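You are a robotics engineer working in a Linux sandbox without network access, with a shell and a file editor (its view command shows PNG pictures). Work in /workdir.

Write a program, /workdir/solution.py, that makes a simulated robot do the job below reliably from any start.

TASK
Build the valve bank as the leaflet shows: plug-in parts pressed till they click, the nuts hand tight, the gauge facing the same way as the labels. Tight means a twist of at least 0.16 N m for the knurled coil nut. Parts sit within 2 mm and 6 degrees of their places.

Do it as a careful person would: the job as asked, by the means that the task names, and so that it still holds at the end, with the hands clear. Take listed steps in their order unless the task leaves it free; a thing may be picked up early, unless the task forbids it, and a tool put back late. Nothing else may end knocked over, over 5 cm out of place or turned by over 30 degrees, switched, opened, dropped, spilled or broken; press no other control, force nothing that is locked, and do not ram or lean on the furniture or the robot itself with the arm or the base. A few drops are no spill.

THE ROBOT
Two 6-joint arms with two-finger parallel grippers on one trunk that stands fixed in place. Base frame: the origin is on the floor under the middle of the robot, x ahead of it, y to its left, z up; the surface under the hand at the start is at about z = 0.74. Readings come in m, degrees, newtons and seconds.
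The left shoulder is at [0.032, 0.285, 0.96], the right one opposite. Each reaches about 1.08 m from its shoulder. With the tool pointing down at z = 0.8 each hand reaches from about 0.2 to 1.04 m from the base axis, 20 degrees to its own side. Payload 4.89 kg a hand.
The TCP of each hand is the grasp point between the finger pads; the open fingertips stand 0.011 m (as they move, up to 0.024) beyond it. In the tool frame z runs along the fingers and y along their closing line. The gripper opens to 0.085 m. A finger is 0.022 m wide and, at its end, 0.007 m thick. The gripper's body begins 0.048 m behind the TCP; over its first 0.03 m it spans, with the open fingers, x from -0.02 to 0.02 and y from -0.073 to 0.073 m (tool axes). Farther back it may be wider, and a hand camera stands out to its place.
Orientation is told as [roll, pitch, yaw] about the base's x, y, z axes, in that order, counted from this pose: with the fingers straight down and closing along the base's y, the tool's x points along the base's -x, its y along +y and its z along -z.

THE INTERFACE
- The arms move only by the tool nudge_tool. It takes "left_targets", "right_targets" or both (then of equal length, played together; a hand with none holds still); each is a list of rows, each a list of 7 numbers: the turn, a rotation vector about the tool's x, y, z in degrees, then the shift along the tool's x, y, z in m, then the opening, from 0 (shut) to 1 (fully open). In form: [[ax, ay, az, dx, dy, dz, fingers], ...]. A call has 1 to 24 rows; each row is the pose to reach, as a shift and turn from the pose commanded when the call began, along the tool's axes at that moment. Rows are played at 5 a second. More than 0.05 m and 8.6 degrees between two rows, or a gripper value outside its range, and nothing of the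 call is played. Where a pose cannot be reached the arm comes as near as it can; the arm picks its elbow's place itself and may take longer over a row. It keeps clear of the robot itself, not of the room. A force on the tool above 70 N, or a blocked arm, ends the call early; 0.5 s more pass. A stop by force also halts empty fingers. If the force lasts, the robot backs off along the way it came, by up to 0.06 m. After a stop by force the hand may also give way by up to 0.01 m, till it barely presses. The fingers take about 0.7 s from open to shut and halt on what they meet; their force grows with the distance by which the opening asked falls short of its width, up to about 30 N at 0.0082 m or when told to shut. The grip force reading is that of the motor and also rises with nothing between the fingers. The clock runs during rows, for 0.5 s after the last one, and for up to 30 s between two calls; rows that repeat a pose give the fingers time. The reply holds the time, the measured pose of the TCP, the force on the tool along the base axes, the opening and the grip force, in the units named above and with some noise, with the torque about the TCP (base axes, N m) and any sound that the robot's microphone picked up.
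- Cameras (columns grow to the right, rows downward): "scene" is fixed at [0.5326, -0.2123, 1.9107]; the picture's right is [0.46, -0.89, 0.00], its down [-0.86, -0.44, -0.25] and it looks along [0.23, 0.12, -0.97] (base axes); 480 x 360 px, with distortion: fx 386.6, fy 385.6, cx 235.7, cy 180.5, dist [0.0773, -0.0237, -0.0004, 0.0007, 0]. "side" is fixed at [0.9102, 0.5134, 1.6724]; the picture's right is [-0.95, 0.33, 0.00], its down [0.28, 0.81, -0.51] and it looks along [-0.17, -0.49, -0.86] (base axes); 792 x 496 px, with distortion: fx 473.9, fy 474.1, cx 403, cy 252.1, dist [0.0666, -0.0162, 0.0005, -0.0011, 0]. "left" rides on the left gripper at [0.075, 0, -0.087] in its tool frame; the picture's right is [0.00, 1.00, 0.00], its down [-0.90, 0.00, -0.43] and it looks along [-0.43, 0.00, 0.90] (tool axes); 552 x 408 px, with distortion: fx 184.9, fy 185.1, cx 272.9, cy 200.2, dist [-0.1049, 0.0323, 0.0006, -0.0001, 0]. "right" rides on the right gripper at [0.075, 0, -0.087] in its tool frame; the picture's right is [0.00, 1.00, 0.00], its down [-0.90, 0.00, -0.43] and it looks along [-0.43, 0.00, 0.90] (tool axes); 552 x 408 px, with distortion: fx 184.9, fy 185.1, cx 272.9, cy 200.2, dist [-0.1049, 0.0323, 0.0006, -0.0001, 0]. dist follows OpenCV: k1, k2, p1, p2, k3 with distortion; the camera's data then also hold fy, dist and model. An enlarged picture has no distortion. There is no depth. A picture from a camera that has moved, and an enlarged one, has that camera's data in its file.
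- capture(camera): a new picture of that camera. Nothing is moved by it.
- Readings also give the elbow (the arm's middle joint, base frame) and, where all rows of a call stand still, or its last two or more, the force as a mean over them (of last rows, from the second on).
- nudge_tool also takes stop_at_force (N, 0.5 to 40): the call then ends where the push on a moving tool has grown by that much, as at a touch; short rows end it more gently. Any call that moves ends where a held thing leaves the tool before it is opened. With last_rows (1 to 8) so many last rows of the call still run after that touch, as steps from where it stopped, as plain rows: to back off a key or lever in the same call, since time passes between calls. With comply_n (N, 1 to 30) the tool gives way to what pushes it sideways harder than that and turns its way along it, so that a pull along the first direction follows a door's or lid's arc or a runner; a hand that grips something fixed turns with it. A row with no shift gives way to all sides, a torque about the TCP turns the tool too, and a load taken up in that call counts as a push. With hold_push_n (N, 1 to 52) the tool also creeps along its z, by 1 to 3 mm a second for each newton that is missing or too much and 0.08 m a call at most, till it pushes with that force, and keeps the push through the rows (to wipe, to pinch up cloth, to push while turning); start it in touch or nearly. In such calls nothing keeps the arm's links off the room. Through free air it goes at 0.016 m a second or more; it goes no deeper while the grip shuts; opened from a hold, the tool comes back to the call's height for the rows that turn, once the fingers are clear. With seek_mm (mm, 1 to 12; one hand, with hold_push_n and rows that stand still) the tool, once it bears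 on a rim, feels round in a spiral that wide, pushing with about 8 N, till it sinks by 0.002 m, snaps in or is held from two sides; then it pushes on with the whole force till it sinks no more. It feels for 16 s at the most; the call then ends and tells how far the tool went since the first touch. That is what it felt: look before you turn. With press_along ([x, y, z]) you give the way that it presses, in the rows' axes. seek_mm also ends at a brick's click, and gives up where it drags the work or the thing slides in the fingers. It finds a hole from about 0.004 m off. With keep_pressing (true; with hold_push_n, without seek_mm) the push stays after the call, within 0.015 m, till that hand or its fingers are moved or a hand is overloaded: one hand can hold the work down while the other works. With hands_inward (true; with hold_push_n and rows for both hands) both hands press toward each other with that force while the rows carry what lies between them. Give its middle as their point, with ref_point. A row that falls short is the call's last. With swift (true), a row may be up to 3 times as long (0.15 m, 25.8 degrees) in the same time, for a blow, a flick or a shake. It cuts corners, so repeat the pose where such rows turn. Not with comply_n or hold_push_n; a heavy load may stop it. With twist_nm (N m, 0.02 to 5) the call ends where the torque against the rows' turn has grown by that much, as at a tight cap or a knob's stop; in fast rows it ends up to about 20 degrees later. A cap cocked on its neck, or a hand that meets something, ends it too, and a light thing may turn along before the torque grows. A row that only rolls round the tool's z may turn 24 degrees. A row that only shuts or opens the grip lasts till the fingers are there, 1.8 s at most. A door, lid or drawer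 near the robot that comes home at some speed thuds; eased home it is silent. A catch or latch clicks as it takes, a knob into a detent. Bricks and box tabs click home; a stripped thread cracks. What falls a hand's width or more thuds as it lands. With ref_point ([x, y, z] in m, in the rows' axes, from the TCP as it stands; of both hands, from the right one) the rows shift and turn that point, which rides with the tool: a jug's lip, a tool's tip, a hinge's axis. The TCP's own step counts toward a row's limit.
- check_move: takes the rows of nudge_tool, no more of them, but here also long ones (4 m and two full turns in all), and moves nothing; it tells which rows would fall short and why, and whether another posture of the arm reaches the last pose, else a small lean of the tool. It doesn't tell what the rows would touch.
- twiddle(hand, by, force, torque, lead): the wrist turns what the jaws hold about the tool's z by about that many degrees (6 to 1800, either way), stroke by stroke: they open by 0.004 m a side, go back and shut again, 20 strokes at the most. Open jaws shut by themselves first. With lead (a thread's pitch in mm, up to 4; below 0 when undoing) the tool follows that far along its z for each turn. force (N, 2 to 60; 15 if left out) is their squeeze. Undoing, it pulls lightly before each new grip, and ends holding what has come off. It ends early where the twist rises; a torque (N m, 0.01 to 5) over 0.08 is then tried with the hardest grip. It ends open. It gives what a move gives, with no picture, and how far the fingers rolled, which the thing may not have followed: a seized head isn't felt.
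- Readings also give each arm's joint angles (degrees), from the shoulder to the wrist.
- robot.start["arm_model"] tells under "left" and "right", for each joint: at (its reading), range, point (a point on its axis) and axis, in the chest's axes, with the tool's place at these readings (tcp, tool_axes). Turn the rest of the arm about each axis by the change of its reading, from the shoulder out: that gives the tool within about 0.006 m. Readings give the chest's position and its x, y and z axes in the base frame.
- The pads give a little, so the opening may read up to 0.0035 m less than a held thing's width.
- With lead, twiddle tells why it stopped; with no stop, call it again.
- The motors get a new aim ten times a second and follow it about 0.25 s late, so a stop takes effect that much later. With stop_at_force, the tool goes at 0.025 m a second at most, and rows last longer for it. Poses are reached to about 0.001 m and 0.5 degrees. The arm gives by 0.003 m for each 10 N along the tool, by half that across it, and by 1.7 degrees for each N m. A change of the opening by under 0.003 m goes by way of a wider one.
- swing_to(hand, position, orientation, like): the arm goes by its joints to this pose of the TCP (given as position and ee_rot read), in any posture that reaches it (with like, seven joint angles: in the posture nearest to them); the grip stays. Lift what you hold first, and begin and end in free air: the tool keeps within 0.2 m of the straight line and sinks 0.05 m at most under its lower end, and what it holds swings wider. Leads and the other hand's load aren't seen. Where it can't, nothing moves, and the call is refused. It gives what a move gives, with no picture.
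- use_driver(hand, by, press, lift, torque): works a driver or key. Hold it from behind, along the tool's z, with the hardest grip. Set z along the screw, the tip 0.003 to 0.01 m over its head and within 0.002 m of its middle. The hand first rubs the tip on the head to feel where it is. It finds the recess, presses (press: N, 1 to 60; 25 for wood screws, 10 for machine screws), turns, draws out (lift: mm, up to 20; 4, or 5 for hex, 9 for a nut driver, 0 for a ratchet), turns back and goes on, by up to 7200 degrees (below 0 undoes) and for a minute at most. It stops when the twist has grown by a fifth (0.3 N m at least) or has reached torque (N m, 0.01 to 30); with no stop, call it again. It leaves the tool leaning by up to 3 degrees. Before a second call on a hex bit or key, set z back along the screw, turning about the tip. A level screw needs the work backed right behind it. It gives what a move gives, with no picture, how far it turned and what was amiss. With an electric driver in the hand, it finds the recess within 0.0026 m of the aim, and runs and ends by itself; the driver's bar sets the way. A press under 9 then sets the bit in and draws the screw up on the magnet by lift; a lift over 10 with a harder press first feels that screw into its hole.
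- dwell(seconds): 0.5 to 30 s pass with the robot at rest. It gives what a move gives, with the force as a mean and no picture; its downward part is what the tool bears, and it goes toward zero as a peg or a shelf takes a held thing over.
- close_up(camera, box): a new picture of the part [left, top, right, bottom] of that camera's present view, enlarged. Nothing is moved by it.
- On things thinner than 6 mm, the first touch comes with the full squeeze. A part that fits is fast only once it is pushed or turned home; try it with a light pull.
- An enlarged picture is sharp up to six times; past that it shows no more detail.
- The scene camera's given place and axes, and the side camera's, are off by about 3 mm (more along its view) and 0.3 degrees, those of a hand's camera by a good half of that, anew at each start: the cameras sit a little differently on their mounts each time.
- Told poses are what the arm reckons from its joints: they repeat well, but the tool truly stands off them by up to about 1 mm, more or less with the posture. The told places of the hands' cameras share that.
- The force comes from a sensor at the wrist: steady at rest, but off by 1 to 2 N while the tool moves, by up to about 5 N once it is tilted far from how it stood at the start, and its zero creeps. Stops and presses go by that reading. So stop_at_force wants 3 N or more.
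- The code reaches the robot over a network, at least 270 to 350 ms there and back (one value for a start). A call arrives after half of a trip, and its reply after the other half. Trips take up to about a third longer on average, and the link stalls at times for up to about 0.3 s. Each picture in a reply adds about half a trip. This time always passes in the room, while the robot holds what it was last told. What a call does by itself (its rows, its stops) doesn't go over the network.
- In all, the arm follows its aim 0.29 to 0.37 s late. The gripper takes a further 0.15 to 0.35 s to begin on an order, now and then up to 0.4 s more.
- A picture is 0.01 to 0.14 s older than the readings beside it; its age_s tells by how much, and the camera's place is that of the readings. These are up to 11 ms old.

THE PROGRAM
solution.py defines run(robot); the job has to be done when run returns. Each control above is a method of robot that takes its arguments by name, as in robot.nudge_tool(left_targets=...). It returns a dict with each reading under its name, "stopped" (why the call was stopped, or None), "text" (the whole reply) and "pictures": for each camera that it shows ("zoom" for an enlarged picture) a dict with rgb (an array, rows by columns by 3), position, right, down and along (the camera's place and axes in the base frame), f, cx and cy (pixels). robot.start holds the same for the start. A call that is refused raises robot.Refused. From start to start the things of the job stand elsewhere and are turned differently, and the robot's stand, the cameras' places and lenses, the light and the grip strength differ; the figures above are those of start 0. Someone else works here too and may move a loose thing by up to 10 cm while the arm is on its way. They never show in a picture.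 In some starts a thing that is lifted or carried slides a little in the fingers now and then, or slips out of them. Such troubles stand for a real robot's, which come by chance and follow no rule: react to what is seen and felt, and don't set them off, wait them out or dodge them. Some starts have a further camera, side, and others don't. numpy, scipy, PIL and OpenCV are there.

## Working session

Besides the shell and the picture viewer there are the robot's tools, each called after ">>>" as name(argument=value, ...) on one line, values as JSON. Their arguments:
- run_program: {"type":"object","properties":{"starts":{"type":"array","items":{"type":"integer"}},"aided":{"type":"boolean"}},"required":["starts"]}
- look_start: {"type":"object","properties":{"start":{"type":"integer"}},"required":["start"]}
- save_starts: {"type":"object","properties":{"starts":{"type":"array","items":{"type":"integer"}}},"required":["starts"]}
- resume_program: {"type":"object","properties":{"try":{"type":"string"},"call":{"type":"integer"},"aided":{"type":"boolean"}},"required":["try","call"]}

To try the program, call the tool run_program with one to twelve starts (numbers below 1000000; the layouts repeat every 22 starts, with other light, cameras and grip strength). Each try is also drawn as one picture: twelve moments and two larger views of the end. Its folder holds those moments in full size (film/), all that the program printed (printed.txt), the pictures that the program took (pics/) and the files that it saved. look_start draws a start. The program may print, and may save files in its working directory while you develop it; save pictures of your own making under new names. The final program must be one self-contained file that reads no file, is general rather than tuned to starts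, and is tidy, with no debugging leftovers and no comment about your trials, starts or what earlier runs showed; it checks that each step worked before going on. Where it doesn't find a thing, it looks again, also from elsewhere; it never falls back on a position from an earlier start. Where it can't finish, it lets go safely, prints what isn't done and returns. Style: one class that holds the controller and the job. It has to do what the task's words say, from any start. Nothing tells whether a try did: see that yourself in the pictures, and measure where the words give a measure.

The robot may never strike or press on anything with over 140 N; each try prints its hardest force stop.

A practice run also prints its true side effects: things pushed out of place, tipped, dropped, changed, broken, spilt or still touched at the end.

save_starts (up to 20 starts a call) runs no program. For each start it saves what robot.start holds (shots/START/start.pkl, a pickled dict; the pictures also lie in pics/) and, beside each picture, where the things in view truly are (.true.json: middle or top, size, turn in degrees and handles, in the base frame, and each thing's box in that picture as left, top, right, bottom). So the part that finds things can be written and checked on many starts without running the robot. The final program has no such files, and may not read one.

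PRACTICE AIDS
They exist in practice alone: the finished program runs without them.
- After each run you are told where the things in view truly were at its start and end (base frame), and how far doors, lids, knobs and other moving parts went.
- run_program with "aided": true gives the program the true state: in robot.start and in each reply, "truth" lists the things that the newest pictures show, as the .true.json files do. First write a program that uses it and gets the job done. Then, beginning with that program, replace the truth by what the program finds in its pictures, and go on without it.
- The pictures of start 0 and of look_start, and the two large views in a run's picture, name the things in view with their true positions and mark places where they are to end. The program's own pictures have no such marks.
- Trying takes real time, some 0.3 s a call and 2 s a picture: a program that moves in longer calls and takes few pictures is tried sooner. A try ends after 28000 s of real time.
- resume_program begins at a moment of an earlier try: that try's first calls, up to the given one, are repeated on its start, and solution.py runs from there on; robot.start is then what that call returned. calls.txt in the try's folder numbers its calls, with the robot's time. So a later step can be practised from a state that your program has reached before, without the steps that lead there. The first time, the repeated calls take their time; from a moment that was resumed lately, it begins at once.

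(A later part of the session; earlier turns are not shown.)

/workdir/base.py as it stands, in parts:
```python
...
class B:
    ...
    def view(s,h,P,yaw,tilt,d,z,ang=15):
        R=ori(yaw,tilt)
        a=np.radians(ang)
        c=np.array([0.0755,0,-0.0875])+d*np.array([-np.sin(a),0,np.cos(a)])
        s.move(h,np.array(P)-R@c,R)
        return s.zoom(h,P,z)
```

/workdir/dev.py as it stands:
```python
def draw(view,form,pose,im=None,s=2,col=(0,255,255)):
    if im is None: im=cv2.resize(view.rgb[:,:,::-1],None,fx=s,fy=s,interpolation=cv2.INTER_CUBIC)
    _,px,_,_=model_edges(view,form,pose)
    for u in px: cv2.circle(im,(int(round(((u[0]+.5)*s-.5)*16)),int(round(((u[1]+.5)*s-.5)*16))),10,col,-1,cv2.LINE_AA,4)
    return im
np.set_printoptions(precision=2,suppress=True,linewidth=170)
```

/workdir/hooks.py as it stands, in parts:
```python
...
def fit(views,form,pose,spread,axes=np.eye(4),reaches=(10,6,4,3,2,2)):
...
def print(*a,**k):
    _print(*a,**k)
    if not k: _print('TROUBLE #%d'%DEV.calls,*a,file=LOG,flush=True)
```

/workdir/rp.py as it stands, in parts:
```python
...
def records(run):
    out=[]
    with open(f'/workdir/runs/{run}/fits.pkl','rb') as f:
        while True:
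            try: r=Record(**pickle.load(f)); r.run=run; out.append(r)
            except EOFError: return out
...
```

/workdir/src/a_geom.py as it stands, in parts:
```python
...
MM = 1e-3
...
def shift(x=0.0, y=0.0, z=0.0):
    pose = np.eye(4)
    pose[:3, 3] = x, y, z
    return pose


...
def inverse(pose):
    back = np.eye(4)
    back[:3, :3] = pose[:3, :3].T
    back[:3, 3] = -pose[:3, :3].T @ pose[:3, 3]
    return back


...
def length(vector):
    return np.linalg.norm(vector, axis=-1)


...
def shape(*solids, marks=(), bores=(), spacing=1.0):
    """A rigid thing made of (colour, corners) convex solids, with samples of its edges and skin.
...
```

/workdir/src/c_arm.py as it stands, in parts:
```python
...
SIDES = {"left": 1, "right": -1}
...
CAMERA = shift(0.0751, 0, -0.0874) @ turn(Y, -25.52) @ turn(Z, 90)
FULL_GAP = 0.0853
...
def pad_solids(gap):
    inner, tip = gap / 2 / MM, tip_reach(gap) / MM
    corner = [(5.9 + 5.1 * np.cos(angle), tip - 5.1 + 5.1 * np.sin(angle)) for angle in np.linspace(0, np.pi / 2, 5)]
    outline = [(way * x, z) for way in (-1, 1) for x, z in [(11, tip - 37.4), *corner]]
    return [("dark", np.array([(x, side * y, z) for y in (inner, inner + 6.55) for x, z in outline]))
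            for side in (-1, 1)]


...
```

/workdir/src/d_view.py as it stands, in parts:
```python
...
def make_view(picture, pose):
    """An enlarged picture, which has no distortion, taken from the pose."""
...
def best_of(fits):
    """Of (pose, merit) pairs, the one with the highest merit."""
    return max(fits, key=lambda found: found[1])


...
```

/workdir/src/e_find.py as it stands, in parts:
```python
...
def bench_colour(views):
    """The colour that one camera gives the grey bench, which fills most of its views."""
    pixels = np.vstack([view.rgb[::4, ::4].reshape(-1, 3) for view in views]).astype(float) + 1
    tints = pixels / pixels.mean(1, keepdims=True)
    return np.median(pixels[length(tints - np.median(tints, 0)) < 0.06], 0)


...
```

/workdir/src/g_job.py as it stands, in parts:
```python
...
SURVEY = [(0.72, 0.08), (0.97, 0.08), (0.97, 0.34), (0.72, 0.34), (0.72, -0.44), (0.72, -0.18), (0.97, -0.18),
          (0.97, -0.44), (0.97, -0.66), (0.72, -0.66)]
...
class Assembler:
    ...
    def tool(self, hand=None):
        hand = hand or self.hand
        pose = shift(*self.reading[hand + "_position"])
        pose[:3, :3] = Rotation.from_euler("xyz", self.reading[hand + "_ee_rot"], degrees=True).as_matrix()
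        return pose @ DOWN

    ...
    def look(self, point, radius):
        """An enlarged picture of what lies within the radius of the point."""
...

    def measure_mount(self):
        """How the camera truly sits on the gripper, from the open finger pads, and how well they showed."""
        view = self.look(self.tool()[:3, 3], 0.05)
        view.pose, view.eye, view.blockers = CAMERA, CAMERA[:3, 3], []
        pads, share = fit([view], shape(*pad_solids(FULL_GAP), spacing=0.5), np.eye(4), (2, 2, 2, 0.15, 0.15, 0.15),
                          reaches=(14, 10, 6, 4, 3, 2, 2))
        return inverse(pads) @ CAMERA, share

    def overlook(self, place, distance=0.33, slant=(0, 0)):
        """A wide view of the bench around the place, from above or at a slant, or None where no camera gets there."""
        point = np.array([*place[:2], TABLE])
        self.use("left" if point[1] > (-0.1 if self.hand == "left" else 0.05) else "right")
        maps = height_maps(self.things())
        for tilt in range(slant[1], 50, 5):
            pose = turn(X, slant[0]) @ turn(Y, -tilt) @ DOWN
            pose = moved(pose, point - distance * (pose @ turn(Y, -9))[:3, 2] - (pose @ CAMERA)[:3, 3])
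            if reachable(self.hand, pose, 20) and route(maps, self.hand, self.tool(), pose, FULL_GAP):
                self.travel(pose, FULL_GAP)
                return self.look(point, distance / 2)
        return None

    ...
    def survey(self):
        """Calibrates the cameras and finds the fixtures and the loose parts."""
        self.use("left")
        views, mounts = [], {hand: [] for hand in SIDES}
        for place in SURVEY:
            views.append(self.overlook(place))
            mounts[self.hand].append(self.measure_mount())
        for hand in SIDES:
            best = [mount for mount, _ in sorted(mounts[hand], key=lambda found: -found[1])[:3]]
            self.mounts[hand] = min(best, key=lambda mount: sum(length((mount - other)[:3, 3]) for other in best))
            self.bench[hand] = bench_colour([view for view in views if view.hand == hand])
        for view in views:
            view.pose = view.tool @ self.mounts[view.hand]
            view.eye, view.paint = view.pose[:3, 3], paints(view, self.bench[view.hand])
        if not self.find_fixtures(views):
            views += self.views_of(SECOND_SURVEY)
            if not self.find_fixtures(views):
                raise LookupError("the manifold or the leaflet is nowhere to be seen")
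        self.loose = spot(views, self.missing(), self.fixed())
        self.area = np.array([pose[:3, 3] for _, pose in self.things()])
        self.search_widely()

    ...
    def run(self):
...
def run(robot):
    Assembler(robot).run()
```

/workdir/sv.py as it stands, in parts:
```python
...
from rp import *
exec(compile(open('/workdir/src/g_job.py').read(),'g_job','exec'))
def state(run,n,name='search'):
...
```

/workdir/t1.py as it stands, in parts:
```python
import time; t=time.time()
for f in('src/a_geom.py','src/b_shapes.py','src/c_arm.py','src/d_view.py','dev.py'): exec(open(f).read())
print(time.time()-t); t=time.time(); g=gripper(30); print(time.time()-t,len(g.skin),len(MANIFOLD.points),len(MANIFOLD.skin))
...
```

```bash
cd /workdir; export OMP_NUM_THREADS=1 OPENBLAS_NUM_THREADS=1; cat runs/028_start78/pics/004_zoom.json | head -c 600; echo; ls runs/028_start78/pics | sed -n 9,50p | tr '\n' ' '; cat t15.py | head -40; cat lib.py | head -40
```

```text
{"position": [0.6683, 0.0801, 1.0653], "right": [-0.0023, 1.0, 0.001], "down": [0.9045, 0.0016, 0.4264], "along": [0.4264, 0.0018, -0.9045], "f": 343.2, "cx": 277.7, "cy": 316.9, "age_s": 0.048}
004_zoom.json 004_zoom.png 005_zoom.json 005_zoom.png 007_zoom.json 007_zoom.png 008_zoom.json 008_zoom.png 011_zoom.json 011_zoom.png 012_zoom.json 012_zoom.png 014_zoom.json 014_zoom.png 015_zoom.json 015_zoom.png 020_zoom.json 020_zoom.png 022_zoom.json 022_zoom.png 024_zoom.json 024_zoom.png 025_zoom.json 025_zoom.png 028_zoom.json 028_zoom.png 029_zoom.json 029_zoom.png 031_zoom.json 031_zoom.png 032_zoom.json 032_zoom.png 035_zoom.json 035_zoom.png 036_zoom.json 036_zoom.png 039_zoom.json 039_zoom.png 040_zoom.json 040_zoom.png 044_zoom.json 044_zoom.png from t4 import *
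PARTS=pickle.load(open('parts.pkl','rb'))
def sim(i):
    t0=time.time(); M=FIX[i][0].copy(); M[2,3]=0.768; fixed=list(zip((MANIFOLD,RACK,HOLDER,LEAFLET),(M,*FIX[i][1:])))
    parts=[loose_part(k,p) for k,p in PARTS[i]]; step=11+i%3
    area=np.array([p.pose[:3,3] for p in parts]+[T[:3,3] for _,T in fixed])
    for k,s in STEPS[:step+1]:
        me=[p for p in parts if p.kind==k][0]; parts=[p for p in parts if p is not me]
    fixed+=[(SHAPES[k],M@s) for k,s in STEPS[:step]]; seat=M@STEPS[step][1]
    part=loose_part('nut',flipped('nut',seat),one_way=True); tools={h:moved(DOWN,(0.45,0.58*SIDES[h],1.05)) for h in SIDES}
    maps=height_maps(fixed+things_of(parts)); out=''
    for k in range(6):
        m=plan(maps,part,seatings('nut',seat),stopovers(part,free_places(maps,area)),tools)
        if not m: out+='FAIL'; break
        a,b=m.source@m.grip.pose,m.target.pose@m.grip.pose
        out+='%s%.0f>%.0f up%.1f sl%.0f/%.0f  '%(m.hand[0].upper(),angle_of(-a[2,2]),angle_of(-b[2,2]),m.target.pose[2,2],m.taking*1000,m.leaving*1000)
        part.pose=m.target.pose
        if m.target.seat: break
    print(i,(M[:2,3]*1000).round(),'%.0fs'%(time.time()-t0),out,flush=True)
if __name__=='__main__':
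    from multiprocessing import Pool
    cv2.setNumThreads(1)
    with Pool(2) as p: p.map(sim,range(22),1)
import glob,pickle,sys,time,os
for f in sorted(glob.glob('/workdir/src/[a-f]_*.py')): exec(compile(open(f).read(),f,'exec'))
exec(open('/workdir/dev.py').read())
from util import truth
def survey(i):
    out=[]
    for d in pickle.load(open(glob.glob(f'/workdir/runs/01[34]_start{i}/survey.pkl')[0],'rb')):
        v=make_view(d['pic'],d['pose']); v.tool=d['tool']; v.hand=d['hand']; v.blockers=[(gripper(85),d['tool'])]; out.append(v)
    return out
def tile(ims,cols,path='/workdir/v.png',w=None):
    ims=list(ims)
    if w: ims=[cv2.resize(i,(w,int(w*i.shape[0]/i.shape[1])),interpolation=cv2.INTER_AREA) for i in ims]
    ims=[cv2.resize(i,ims[0].shape[1::-1]) for i in ims]
    while len(ims)%cols: ims.append(ims[0]*0)
    cv2.imwrite(path,np.vstack([np.hstack(ims[i:i+cols]) for i in range(0,len(ims),cols)]))
def ortho_of(vs,z=0.74,res=0.002,get=lambda v:v.rgb):
    xs=np.arange(1.25,0.5,-res); ys=np.arange(0.62,-0.92,-res)
    P=np.stack([*np.meshgrid(xs,ys,indexing='ij'),np.full((len(xs),len(ys)),z)],-1)
    best=np.full(P.shape[:2],9.); out=np.zeros(P.shape,np.uint8)
    for v in vs:
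        px=project(v,P); ok=in_picture(v,px)&(px[...,1]<v.size[1]-45); d=np.where(ok,length((P-v.eye)[...,:2]),9)
        im=cv2.remap(get(v),px.astype(np.float32),None,cv2.INTER_LINEAR); m=d<best; out[m]=im[m]; best=np.minimum(best,d)
    return out
```

```bash
cd /workdir; export OMP_NUM_THREADS=1 OPENBLAS_NUM_THREADS=1; cat > t17.py <<'EOF'
from lib import *
import json
from PIL import Image
PADS=shape(*pad_solids(FULL_GAP), spacing=0.5)
def load(run):
    recs=[]; f=open(run+'/fits.pkl','rb')
    while True:
        try: d=pickle.load(f)
        except Exception: break
        if d['name']=='pads': recs.append(d)
        elif len(recs)>=10: break
    zs=sorted(glob.glob(run+'/pics/*_zoom.json'))[:20][1::2]
    out={'left':[],'right':[]}
    for d,z in zip(recs,zs):
        j=json.load(open(z)); j['rgb']=np.array(Image.open(z[:-4]+'png').convert('RGB'))
        assert abs(j['f']-d['focal'][0])<0.2
        out[d['hand']].append(make_view(j,CAMERA))
    return out
def go(run):
    try: V=load(run)
    except Exception as e: return run+' '+repr(e)
    s=run.split('/')[-1]
    for h,vs in V.items():
        t=time.time()
        R=[fit(vs,PADS,shift(*np.array(st)*MM),(2,2,2,0.15,0.15,0.15),reaches=(14,10,6,4,3,2,2)) for st in product((0,-2.5,2.5),(0,-2,2),(0,-3,3))]
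        T,q=best_of(R); good=[length((a-T)[:3,3])<0.3*MM for a,_ in R]
        s+=' | %s q%.2f n%2d first%d second %.2f %.0fs'%((T[:3,3]*1000).round(1),q,sum(good),good[0],max([b for (a,b),g in zip(R,good) if not g],default=0),time.time()-t)
    return s
if __name__=='__main__':
    from multiprocessing import Pool
    cv2.setNumThreads(1)
    runs=[r for r in sorted(glob.glob('/workdir/runs/0*')) if os.path.exists(r+'/fits.pkl') and r.split('/')[-1][:3] in('018','019','024','028')]
    with Pool(2) as p:
        for s in p.imap(go,runs): print(s,flush=True)
EOF
python3 t17.py
```

```text
018_start23 | [-1.4  1.7  1.4] q0.77 n20 first1 second 0.60 1s | [-0.7 -0.6 -0.4] q0.83 n25 first1 second 0.41 2s
018_start24 | [ 1.4 -0.6 -2.1] q0.77 n19 first1 second 0.45 1s | [ 0.4 -0.5 -1.3] q0.83 n23 first1 second 0.40 2s
018_start26 | [-1.7 -0.5  1.2] q0.80 n24 first1 second 0.57 1s | [-0.1  0.2 -0.4] q0.81 n25 first1 second 0.40 2s
018_start28 | [ 0.8 -0.9  0.7] q0.78 n24 first1 second 0.41 1s | [-2.4  0.6  4.7] q0.80 n25 first1 second 0.42 2s
018_start29 | [ 1.  -2.  -0.8] q0.79 n17 first1 second 0.41 2s | [-1.   0.5  0. ] q0.83 n26 first1 second 0.38 2s
018_start32 | [ 2.6 -1.2 -3.4] q0.80 n 9 first0 second 0.47 2s | [ 1.6 -0.5  0.7] q0.82 n23 first1 second 0.42 2s
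018_start34 | [-0.7 -0.1  0.3] q0.73 n25 first1 second 0.35 2s | [-1.   1.1 -0.1] q0.81 n24 first1 second 0.37 2s
018_start38 | [ 1.4  0.2 -0.8] q0.81 n21 first1 second 0.45 2s | [ 0.2 -1.8 -0. ] q0.85 n18 first1 second 0.47 2s
018_start42 | [ 2.2  1.1 -1.3] q0.79 n18 first1 second 0.48 1s | [ 0.9 -0.4  1.2] q0.83 n25 first1 second 0.43 2s
018_start47 | [-0.2 -1.   2.3] q0.76 n24 first1 second 0.52 1s | [-0.1 -0.5  2.3] q0.84 n26 first1 second 0.59 2s
019_start44 | [ 0.9 -1.2 -2.1] q0.78 n20 first1 second 0.46 1s | [0.6 0.  0.3] q0.80 n25 first1 second 0.40 2s
019_start45 | [ 1.8  0.7 -0.3] q0.77 n18 first1 second 0.41 1s | [ 0.  -1.1 -2.4] q0.84 n20 first1 second 0.50 2s
019_start46 | [ 0.8 -0.6 -0.5] q0.76 n23 first1 second 0.37 1s | [-0.4  0.  -0.9] q0.84 n25 first1 second 0.40 2s
019_start48 | [-0.2 -1.2 -0.5] q0.81 n21 first1 second 0.45 1s | [ 1.4 -0.9  1.3] q0.76 n23 first1 second 0.45 2s
019_start49 | [ 0.3  1.4 -1.4] q0.76 n20 first1 second 0.35 2s | [ 2.  -0.5 -1.3] q0.81 n20 first1 second 0.40 2s
019_start50 | [-1.6  0.9  1. ] q0.79 n24 first1 second 0.36 2s | [-0.4 -0.2 -0.4] q0.85 n25 first1 second 0.42 2s
019_start52 | [ 0.8 -0.3 -2.5] q0.80 n16 first1 second 0.52 2s | [0.2 0.5 0.7] q0.82 n26 first1 second 0.37 2s
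019_start53 | [ 0.5 -0.3  1.3] q0.79 n25 first1 second 0.40 2s | [-1.3 -1.1  3. ] q0.80 n25 first1 second 0.61 2s
024_start67 | [-1.2 -0.8  1.1] q0.79 n24 first1 second 0.55 1s | [ 0.5  0.4 -0.4] q0.85 n24 first1 second 0.44 2s
024_start68 | [ 1.3  1.8 -1.6] q0.76 n18 first1 second 0.44 2s | [ 2.1 -1.2 -2.3] q0.80 n17 first1 second 0.38 2s
024_start69 | [-0.8 -1.8 -0.3] q0.78 n18 first1 second 0.54 2s | [-0.3 -0.2  0.5] q0.82 n26 first1 second 0.38 3s
024_start70 | [ 0.2 -0.2  1.9] q0.79 n24 first1 second 0.62 2s | [ 2.6  0.  -2.9] q0.83 n16 first1 second 0.50 3s
024_start72 | [ 1.2 -0.8  1.3] q0.79 n22 first1 second 0.56 2s | [ 0.5 -1.6 -0.1] q0.86 n19 first1 second 0.49 2s
024_start73 | [-1.  -0.4  3. ] q0.79 n22 first1 second 0.61 2s | [ 0.6  0.5 -2.1] q0.83 n22 first1 second 0.53 2s
024_start74 | [ 1.  -0.6 -2.5] q0.81 n16 first1 second 0.52 2s | [-0.7 -0.1 -0.6] q0.81 n25 first1 second 0.44 2s
024_start75 | [-1.5  1.9  3. ] q0.77 n18 first1 second 0.60 2s | [-0.2 -0.5  1.8] q0.82 n25 first1 second 0.59 2s
024_start76 | [ 1.9 -1.1 -0.9] q0.80 n18 first1 second 0.44 2s | [ 2.4 -0.7 -2.2] q0.83 n17 first1 second 0.51 2s
024_start77 | [ 0.9 -0.2 -1.2] q0.78 n22 first1 second 0.41 2s | [ 2.3 -1.1 -0.1] q0.80 n19 first1 second 0.40 2s
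024_start80 | [-0.2 -0.5  1.8] q0.76 n25 first1 second 0.54 2s | [ 1.4 -2.5  0.3] q0.79 n14 first1 second 0.41 2s
024_start81 | [ 1.2  0.5 -0.2] q0.78 n22 first1 second 0.40 2s | [ 1.7 -0.4 -0.1] q0.83 n21 first1 second 0.43 2s
028_start71 | [-1.2  0.6  2.5] q0.78 n25 first1 second 0.60 2s | [ 0.4 -1.   0.8] q0.83 n24 first1 second 0.39 2s
028_start78 | [ 2.4  0.7 -2.1] q0.77 n18 first1 second 0.44 2s | [ 2.3 -1.8 -2.8] q0.83 n11 first0 second 0.50 2s
028_start79 | [ 0.6 -1.9 -2.4] q0.79 n13 first1 second 0.48 2s | [-0.5  0.7  0.4] q0.84 n26 first1 second 0.42 2s
028_start82 | [-1.8 -1.1  2.2] q0.78 n24 first1 second 0.46 2s | [-0.  -0.8  1.1] q0.81 n24 first1 second 0.43 2s
028_start83 | [-3.2  0.7  4.6] q0.75 n22 first1 second 0.58 1s | [-0.8  0.7 -0.4] q0.82 n25 first1 second 0.57 2s
028_start84 | [-0.7 -0.4  1.3] q0.81 n25 first1 second 0.61 2s | [ 0.7 -2.   0.7] q0.82 n18 first1 second 0.59 2s
028_start85 | [ 1.2  0.2 -3.5] q0.78 n15 first1 second 0.46 1s | [ 1.3 -0.5  3. ] q0.82 n19 first1 second 0.69 2s
028_start86 | [ 0.5  1.5 -0.8] q0.74 n20 first1 second 0.63 1s | [ 2.4  0.3 -4.8] q0.85 n10 first1 second 0.46 2s
028_start87 | [-0.5 -0.7 -0.4] q0.78 n26 first1 second 0.37 2s | [-0.9 -1.7  1.6] q0.82 n19 first1 second 0.58 3s
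028_start88 | [ 2.3  0.9 -3.3] q0.79 n13 first1 second 0.46 2s | [ 0.8 -1.1 -0.8] q0.82 n22 first1 second 0.41 2s
028_start91 | [ 0.2  0.7 -0.9] q0.78 n23 first1 second 0.42 2s | [1.6 2.2 0.9] q0.83 n16 first1 second 0.61 2s
028_start92 | [ 1.   0.6 -3.3] q0.80 n14 first1 second 0.45 2s | [-2.7  1.3  1.7] q0.82 n22 first1 second 0.43 2s
```

```bash
cd /workdir; python3 - <<'EOF'
p='src/g_job.py'
s=open(p).read()
a=s.index('    def measure_mount(self):')
b=s.index('    def overlook(self')
s=s[:a]+s[b:]
old=s[s.index('        views, mounts = [], {hand: [] for hand in SIDES}'):s.index('            self.bench[hand] = bench_colour(')]
new='''        views, pads = [], []
        for place in SURVEY:
            views.append(self.overlook(place))
            pads.append(self.look(self.tool()[:3, 3], 0.05))
        for hand in SIDES:
            self.mounts[hand] = true_mount([view for view in pads if view.hand == hand])
'''
s=s.replace(old,new)
open(p,'w').write(s)
p='src/d_view.py'
s=open(p).read()
s+='''

def true_mount(views):
    """How a camera truly sits on its gripper, from views of the open finger pads."""
    views = [Record(**{**vars(view), "pose": CAMERA, "eye": CAMERA[:3, 3], "blockers": []}) for view in views]
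    pads, spread = shape(*pad_solids(FULL_GAP), spacing=0.5), (2, 2, 2, 0.15, 0.15, 0.15)
    starts = np.array(list(product((-3, 0, 3), (-3, -1.5, 0, 1.5, 3), (-4, 0, 4)))) * MM
    pose, _ = best_of(fit(views, pads, shift(*start), spread, reaches=(14, 10, 6, 4, 3, 2, 2)) for start in starts)
    return inverse(pose) @ CAMERA
'''
open(p,'w').write(s)
EOF
sed -n '/def survey/,/def find_fixtures/p' src/g_job.py; cat src/f_plan.py
```

```text
    def survey(self):
        """Calibrates the cameras and finds the fixtures and the loose parts."""
        self.use("left")
        views, pads = [], []
        for place in SURVEY:
            views.append(self.overlook(place))
            pads.append(self.look(self.tool()[:3, 3], 0.05))
        for hand in SIDES:
            self.mounts[hand] = true_mount([view for view in pads if view.hand == hand])
            self.bench[hand] = bench_colour([view for view in views if view.hand == hand])
        for view in views:
            view.pose = view.tool @ self.mounts[view.hand]
            view.eye, view.paint = view.pose[:3, 3], paints(view, self.bench[view.hand])
        if not self.find_fixtures(views):
            views += self.views_of(SECOND_SURVEY)
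            if not self.find_fixtures(views):
                raise LookupError("the manifold or the leaflet is nowhere to be seen")
        self.loose = spot(views, self.missing(), self.fixed())
        self.area = np.array([pose[:3, 3] for _, pose in self.things()])
        self.search_widely()

    def find_fixtures(self, views):


# ---------------------------------------------------------------- keeping clear of things

Trouble = RuntimeError
MAP_CORNER, MAP_SIZE = np.array([0.4, -1.0]), np.array([1000, 1750])
FITS = [Record(room=9, slack=6 * MM, cost=0), Record(room=5, slack=5 * MM, cost=0.15),
        Record(room=3, slack=3.5 * MM, cost=0.45), Record(room=1, slack=2 * MM, cost=1.3)]
TRAVEL_ROOM, ARM_RADIUS = 15, 45
GATE, HOVER = 0.02, 0.045
ROW_SHIFT, ROW_TURN = 0.04, 8


def cells(points):
    return np.clip(np.round((points[..., :2] - MAP_CORNER) / MM).astype(int), 0, MAP_SIZE - 1)


def height_maps(things):
    """For each margin in mm, the height in each 1 mm cell of the (shape, pose) things widened by that margin."""
    heights = np.full(MAP_SIZE, TABLE, np.float32)
    for form, pose in things:
        extra = 8 * MM if form is LEAFLET else 0
        for corners, planes in zip(form.corners, form.planes):
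            corners, planes = carry(pose, corners), planes @ inverse(pose)
            low, high = cells(corners.min(0) - extra), cells(corners.max(0) + extra) + 1
            places = np.mgrid[low[0]:high[0], low[1]:high[1]].transpose(1, 2, 0) * MM + MAP_CORNER
            rise = np.where(np.abs(planes[:, 2]) < 1e-4, 1e-4, planes[:, 2])
            levels = (extra - places @ planes[:, :2].T - planes[:, 3]) / rise
            top, window = levels[..., rise > 0].min(-1), heights[low[0]:high[0], low[1]:high[1]]
            np.maximum(window, top, out=window, where=top >= levels[..., rise < 0].max(-1))
    maps, reached = {0: heights}, 0
    for room in sorted([tier.room for tier in FITS] + [TRAVEL_ROOM, ARM_RADIUS]):
        outline = cv2.MORPH_RECT if room == ARM_RADIUS else cv2.MORPH_ELLIPSE
        maps[room] = cv2.dilate(maps[reached], cv2.getStructuringElement(outline, (2 * (room - reached) + 1,) * 2))
        reached = room
    return maps


def height_over(heights, points):
    return points[..., 2] - heights[tuple(np.moveaxis(cells(points), -1, 0))]


@lru_cache(maxsize=None)
def gripper_points(gap_mm):
    form = gripper(gap_mm)
    return np.vstack([form.hull, form.points[::2], form.skin])


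def arm_clear(maps, hand, pose):
    arm = posture(hand, pose)
    forearm_end = arm.knuckle + WRIST_ASIDE * arm.outer
    links = [(arm.wrist + 0.04 * pose[:3, 2], arm.wrist - 0.03 * pose[:3, 2]),
             (arm.wrist, arm.knuckle - 0.03 * arm.outward), (arm.knuckle, forearm_end + 0.03 * arm.outer),
             (forearm_end, arm.elbow)]
    points = np.vstack([np.linspace(a, b, 8) for a, b in links])
    return height_over(maps[ARM_RADIUS], points).min() > (ARM_RADIUS + 10) * MM


def hand_clear(maps, pose, gap, room):
    """Whether the gripper has that much room beside it, and beneath all but its fingers."""
    points = gripper_points(round(gap / MM))
    beneath = np.where(points[:, 2] > tip_reach(gap) - 0.03, 0, room * MM)
    return (height_over(maps[room], carry(pose, points)) > beneath).all()


def gate(pose):
    """The tool's pose once it has left this one by the steepest way up that runs along the finger pads."""
    return moved(pose, GATE * unit(Z - pose[2, 1] * pose[:3, 1]))


def hover(pose):
    return moved(gate(pose), (HOVER - GATE) * Z)


def best_fit(maps, hand, poses, width):
    """The roomiest of the FITS with which the fingers can open at all these tool poses and leave the first."""
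    poses = [*poses, gate(poses[0])]
    if all(arm_clear(maps, hand, pose) for pose in poses):
        for tier in FITS:
            if all(hand_clear(maps, pose, gap, tier.room) for pose in poses for gap in (width + 2 * tier.slack, width)):
                return tier
    return None


def easiest(maps, options, width):
    """Of several lists of tool poses, the one that a hand can best take: that hand, the poses, the fingers' slack."""
    def strain(option):
        arm = posture(option[0], np.array(option[1]))
        return angle_of(-option[1][0][2, 2]) / 20 + np.mean(np.maximum(1 - arm.bend / 25, 0) + np.abs(arm.roll) / 900)

    for hand, poses in sorted(product(SIDES, options), key=strain):
        if reachable(hand, np.array([*poses, hover(poses[0])])).all():
            if tier := best_fit(maps, hand, poses[::3] + poses[-1:], width):
                return hand, poses, tier.slack
    raise Trouble("no hand has room there")


def widest_stroke(maps, seat):
    """The hand, the tool poses and the fingers' slack for the best stroke that turns a nut at this seat."""
    for span in (176, 128, 88, 48):
        strokes = [[seat @ turn(Z, middle + span / 2 - angle) @ grip.pose for angle in range(0, span + 1, ROW_TURN)]
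                   for grip in nut_grips([Y], LEANS[:5]) for middle in range(-60, 61, 15)]
        with suppress(Trouble):
            return easiest(maps, strokes, NUT_WIDTH)
    raise Trouble("no hand has room to turn the nut")


def straight(a, b, step=ROW_SHIFT, degrees=ROW_TURN):
    """The poses after a on the straight way to b."""
    count = int(max(length((b - a)[:3, 3]) / step, length(rotation_between(a, b)) / degrees)) + 1
    return [blend(a, b, share) for share in np.arange(1, count + 1) / count]


def glide(hand, a, b):
    """Like straight, but the way round that the arm's last joint allows."""
    rolls = posture(hand, np.array([a, b])).roll

    def poses(count):
        return [with_roll(hand, frame(Y, (a + (b - a) * share)[:3, 2], (a + (b - a) * share)[:3, 3]),
                          np.interp(share, (0, 1), rolls)) for share in np.linspace(0, 1, count + 1)]

    rough = poses(8)
    turning = max(length(rotation_between(*pair)) for pair in zip(rough, rough[1:])) * 8
    return poses(int(max(length((b - a)[:3, 3]) / ROW_SHIFT, turning / ROW_TURN) * 1.05) + 1)[1:]


def route(maps, hand, start, goal, gap, load=np.zeros((0, 3))):
    """A free way for the tool: up, across over all loose things and down. load holds points of what it carries."""
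    points = np.vstack([gripper_points(round(gap / MM)), load])
    lowest = TABLE + (0.08 if length((goal - start)[:2, 3]) > 0.03 else 0)

    def via(end, level, inward):
        return moved(end, Z * max(level - carry(end, points)[:, 2].min(), 0) - inward * posture(hand, end).ahead)

    def free(poses, room, beneath):
        return reachable(hand, np.array(poses), 7).all() and all(
            height_over(maps[room], carry(pose, points)).min() > beneath and arm_clear(maps, hand, pose)
            for pose in poses)

    @lru_cache(maxsize=None)
    def leaves(number, level, inward):
        end = (start, goal)[number]
        above = via(end, level, inward)
        return free([above], TRAVEL_ROOM, 0.01) and (not inward or free(straight(end, above, 5 * MM), 3, 0))

    pulls = (0, 0.02, 0.05, 0.1, 0.2)
    for level, first, second in sorted(product(lowest + np.arange(0, 0.25, 0.015), pulls, pulls), key=sum):
        if leaves(0, level, first) and leaves(1, level, second):
            a, b = via(start, level, first), via(goal, level, second)
            across = glide(hand, a, b)
            if free(across + [blend(p, q, 0.5) for p, q in zip([a] + across, across)], TRAVEL_ROOM, 0.01):
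                return [*straight(start, a), a, *across, b, *straight(b, goal)]
    return None


# ---------------------------------------------------------------- planning a part's way to its place

def margins(mask):
    """How far each cell of a map lies within the mask."""
    return cv2.distanceTransform(np.uint8(mask), cv2.DIST_L2, 3) * MM


def free_places(maps, area):
    """A few places within the area's corners with room to set a part down, those that both arms reach first."""
    inside = cv2.fillConvexPoly(np.zeros(MAP_SIZE, np.uint8), cv2.convexHull(cells(area)[:, ::-1].astype(np.int32)), 1)
    room, inland = margins(maps[0] < TABLE + MM)[::10, ::10], margins(inside)[::10, ::10]
    places = np.indices(room.shape).transpose(1, 2, 0) * 0.01 + MAP_CORNER
    left, right = (np.maximum(length(places - SHOULDER[:2] * [1, side]) - 0.85, 0) for side in SIDES.values())
    merit = np.minimum(room, 0.08) + np.minimum(inland, 0.05) - right - left / 2
    merit[(room < 0.045) | (inland == 0)] = -np.inf
    chosen = []
    while len(chosen) < 5 and np.isfinite(merit.max()):
        chosen.append(places[np.unravel_index(merit.argmax(), merit.shape)])
        merit[length(places - chosen[-1]) < 0.08] = -np.inf
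    return [np.array([*place, TABLE]) for place in chosen]


def stop_at(pose, cost=0, seat=False, tumbled=False):
    """A pose in which a part is taken or let go."""
    return Record(pose=pose, cost=cost, seat=seat, tumbled=tumbled)


def stopovers(part, places, hole=None):
    """The poses in which a part may be set down on its way: on a steady side, else as it lies now.

    The gauge may also stand loosely in its hole.
    """
    shunned = {"gasket": [1], "coil": [0], "nut": [0, 0.5] if part.one_way else [0], "silencer": [1, 0.5],
               "coupling": [1, 0.5, 1], "gauge": [0]}
    rests = [(*rest, cost, False) for rest, cost in zip(KINDS[part.kind].rests, shunned.get(part.kind, [0, 0.3, 0.3]))]
    if all(part.pose[2, :3] @ down > -0.99 for down, *_ in rests):
        rests.append((-part.pose[2, :3], 360, 1.5, True))
    stops = [stop_at(resting(SHAPES[part.kind], down, place, yaw), cost + 0.03 * number, tumbled=tumbled)
             for down, period, cost, tumbled in rests for number, place in enumerate(places)
             for yaw in range(0, period, 20)]
    if part.kind == "gauge" and hole is not None:
        stops += [stop_at(hole @ shift(z=5 * MM) @ turn(Z, yaw), 0.6, tumbled=True) for yaw in range(15, 360, 15)]
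    return stops


def seatings(kind, seat):
    """The poses in which a part may be let go at its seat."""
    lift = {"gasket": 2 * MM, "nut": 8 * MM}.get(kind, 0)
    return [stop_at(seat @ shift(z=lift) @ turn(Z, yaw), seat=True) for yaw in range(0, 360, KINDS[kind].symmetry)]


def flipped(kind, pose):
    return pose @ shift(*SHAPES[kind].middle) @ turn(X, 180) @ shift(*-SHAPES[kind].middle)


def likenesses(part):
    """The poses that the part could equally be said to have. A round one gets a grip that closes on a level."""
    poses = [part.pose] + [flipped(part.kind, part.pose)] * (KINDS[part.kind].reversible and not part.one_way)
    if abs(part.pose[2, 2]) < 0.99 and KINDS[part.kind].symmetry < 90:
        poses = [pose @ turn(Z, wrap(np.degrees(np.arctan2(pose[2, 1], pose[2, 0])), 15)) for pose in poses]
    return poses


def stands_at(part, seat):
    """The pose that a loose part has when pressed home, if it stands where it begins to go onto this seat."""
    kind = KINDS[part.kind]
    for pose in likenesses(part):
        local = inverse(seat) @ pose
        yaw = wrap(heading(local[:3, 0]), kind.symmetry)
        if (length(local[:2, 3]) < 3 * MM and abs(local[2, 3]) < kind.entry + 2.5 * MM and local[2, 2] > 0.96
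                and (kind.symmetry < 90 or abs(yaw) < 4)):
            return seat @ turn(Z, yaw * (kind.symmetry < 90))
    return None


def stroke(kind, stop):
    """The poses that the part takes in the fingers at this stop: a nut is given its first turn on the stem."""
    return [stop.pose @ turn(Z, -angle) for angle in ((0, 30, 60, 90) if stop.seat and kind == "nut" else (0,))]


def grip_costs(maps, kind, choices, stop, hand, tool, failures):
    """How much each grip is to be shunned at a stop, if the fingertips have room there at all."""
    tools = np.array(stroke(kind, stop))[:, None] @ choices.poses
    tips = choices.tips @ stop.pose[:3, :3].T + stop.pose[:3, 3]
    tilt, slope = angle_of(-tools[0, :, 2, 2]), np.abs(tools[0, :, 2, 1]) * (not stop.seat)
    index = np.flatnonzero((tilt < 58) & (slope < 0.66) & (height_over(maps[1], tips).min(1) > 0))
    tools, tilt, slope = tools[:, index], tilt[index], slope[index]
    both = np.concatenate([tools, shift(z=HOVER + stop.seat * KINDS[kind].entry / 2) @ tools[:1]])
    arm, turns, places = posture(hand, both), tools[0, :, :3, :3], tools[0, :, :3, 3]
    costs = stop.cost + choices.costs[index] / 2 + (tilt / 45) ** 2 * (1 if stop.seat else 0.5)
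    costs += np.maximum(1 - arm.bend.min(0) / 32, 0) + 0.1 * (arm.roll[0] / 90) ** 2 + 0.2 * (arm.lean[0] / 45) ** 2
    costs += (slope > 0.22) * (0.3 + 2 * slope)
    if tool is not None:
        costs += 0.001 * angle_of(turns[:, :, 1] @ tool[:3, 1]) + 0.1 * (length(places - tool[:3, 3]) > 0.08)
    for pose in (pose for other, pose in failures if other == hand):
        alike = (turns * pose[:3, :3]).sum((1, 2)) > 1 + 2 * np.cos(np.radians(18))
        costs += 0.35 * alike * (length((places - pose[:3, 3])[:, :2]) < 0.04)
    everywhere = np.full(len(choices.poses), np.inf, np.float32)
    everywhere[index] = np.where(reachable(hand, both).all(0), costs, np.inf)
    return everywhere


@lru_cache(maxsize=None)
def grip_choices(kind, spare):
    """The grips for a kind of part, with their poses, costs and fingertip corners as arrays."""
    ways = [*KINDS[kind].grips, *(spare_grips(kind) if spare else ())]
    tips = [carry(grip.pose, box((-0.011, 0.011), np.outer((-1, 1), grip.width / 2 + np.array([2, 9]) * MM).ravel(),
                                 [tip_reach(grip.width + 4 * MM)])) for grip in ways]
    return Record(grips=ways, poses=np.array([grip.pose for grip in ways]), tips=np.array(tips),
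                  costs=np.array([grip.cost for grip in ways]))


def cheapest_moves(costs, starts, goals):
    """The cheapest way from one of the first so many stops to one of the last so many, in up to four moves.

    costs tells for each stop what each hold costs there. Returns the way's cost and its (stop, hold, stop) moves.
    """
    reached, layers = np.where(np.arange(len(costs)) < starts, 0, np.inf).astype(np.float32), []
    while len(layers) < 4 and min((total for _, _, total in layers), default=np.inf) > reached.min() + 1:
        holding = reached[:, None] + costs
        arriving = holding.min(0) + costs + 1
        reached = arriving.min(1)
        layers.append((holding, arriving, reached[-goals:].min()))
    last = int(np.argmin([total for _, _, total in layers] or [0]))
    if not layers or np.isinf(layers[last][2]):
        return np.inf, []
    target, moves = len(costs) - goals + layers[last][1][-goals:].min(1).argmin(), []
    for holding, arriving, _ in layers[last::-1]:
        hold = arriving[target].argmin()
        moves.insert(0, (holding[:, hold].argmin(), hold, target))
        target = moves[0][0]
    return layers[last][2], moves


def plan(maps, part, goals, between, tools, failures=(), spare=False):
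    """The first move on the best way that brings a part to one of the goals, by way of the stops between if need be.

    Grips are tested in full against the things around only once they lie on the best way. tools holds each hand's
    pose, failures the hands and tool poses with which something has gone wrong.
    """
    starts, form = [stop_at(pose) for pose in likenesses(part)], SHAPES[part.kind]
    stops, choices, fits = starts + between + goals, grip_choices(part.kind, spare), {}
    holds = list(product(SIDES, choices.grips))
    costs = np.array([np.concatenate([
        grip_costs(maps, part.kind, choices, stop, hand, tools[hand] if number < len(starts) else None, failures)
        for hand in SIDES]) for number, stop in enumerate(stops)])

    def passes(stop, hold):
        if (stop, hold) in fits:
            return True
        hand, grip = holds[hold]
        poses = [pose @ grip.pose for pose in stroke(part.kind, stops[stop])]
        fits[stop, hold] = best_fit(maps, hand, poses, grip.width)
        costs[stop, hold] += fits[stop, hold].cost if fits[stop, hold] else np.inf
        return False

    for _ in range(2000):
        cost, moves = cheapest_moves(costs, len(starts), len(goals))
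        if not moves:
            return None
        if not all([passes(stop, hold) for source, hold, target in moves for stop in (source, target)]):
            continue
        source, hold, target = moves[0]
        hand, grip = holds[hold]
        ends = hover(stops[source].pose @ grip.pose), moved(stops[target].pose @ grip.pose, HOVER * Z)
        if route(maps, hand, *ends, grip.width, carry(inverse(grip.pose), form.skin)):
            return Record(part=part, hand=hand, grip=grip, source=stops[source].pose, target=stops[target], cost=cost,
                          taking=fits[source, hold].slack, leaving=fits[target, hold].slack, moves=len(moves))
        costs[target, hold] = np.inf
    return None


def presses(maps, part):
    """The tool poses with room in which shut fingertips press on a part's top, a little toward the more open side."""
    form = SHAPES[part.kind]
    skin = carry(part.pose, form.skin)
    top = skin[skin[:, 2] > skin[:, 2].max() - 2 * MM]
    room, around, touches = margins(maps[0] < top[:, 2].max()), circle(3 * MM, 0.5 * MM, sides=8), set()
    for aside in (0 * X, X, -X, Y, -Y):
        near = top[length(top - top.mean(0) - form.radius / 2 * aside).argmin()] + around
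        touches.add(tuple(max(near, key=lambda point: room[tuple(cells(point))])))
    leaning = [turn(axis, lean) @ shift(*(edge * MM * np.clip(lean / 20, -1, 1) - tip_reach(0) * Z))
               for axis, edge in ((Y, 9 * X), (X, -7 * Y)) for lean in range(-66, 67, 11)]
    poses = [frame(toward(yaw), -Z, touch) @ lean
             for touch, yaw, lean in product(sorted(touches), range(0, 360, 15), leaning)]
    return [pose for pose in poses
            if hand_clear(maps, pose, 4 * MM, 1) and any(reachable(hand, hover(pose)) for hand in SIDES)]


def plan_drag(things, part, tried):
    """How shut fingertips can draw a part by its top to where it has more room: the hand, the tool poses and the way.

    tried holds the (place, way) of earlier drags, which are not repeated.
    """
    form, maps = SHAPES[part.kind], height_maps(things)
    middle, starts = carry(part.pose, form.middle), presses(maps, part)
    room, hollow = margins(maps[0] < TABLE + MM), margins(maps[0] < middle[2] + 0.012)

    def merit(way):
        cell = tuple(cells(middle + way))
        return min(room[cell], 0.05) + min(hollow[cell], 0.06) - 0.5 * max(middle[0] + way[0], 0.8) - 0.1 * length(way)

    def free(way):
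        return all(overlap((form, moved(part.pose, way * share + MM * Z)), other) < 1.5 * MM
                   for share in np.arange(1, 0, -6 * MM / length(way)) for other in things)

    ways = [distance * toward(angle) for distance in (0.015, 0.03, 0.05, 0.07) for angle in range(0, 360, 15)]
    for way in sorted(ways, key=merit, reverse=True):
        if all(length(middle - place) > 0.01 or unit(way) @ unit(other) < 0.8 for place, other in tried) and free(way):
            steps = np.linspace(0, 1, int(length(way) / (4 * MM)))
            with suppress(Trouble):
                return *easiest(maps, [[moved(pose, way * step) for step in steps] for pose in starts], 0)[:2], way
    return None
```

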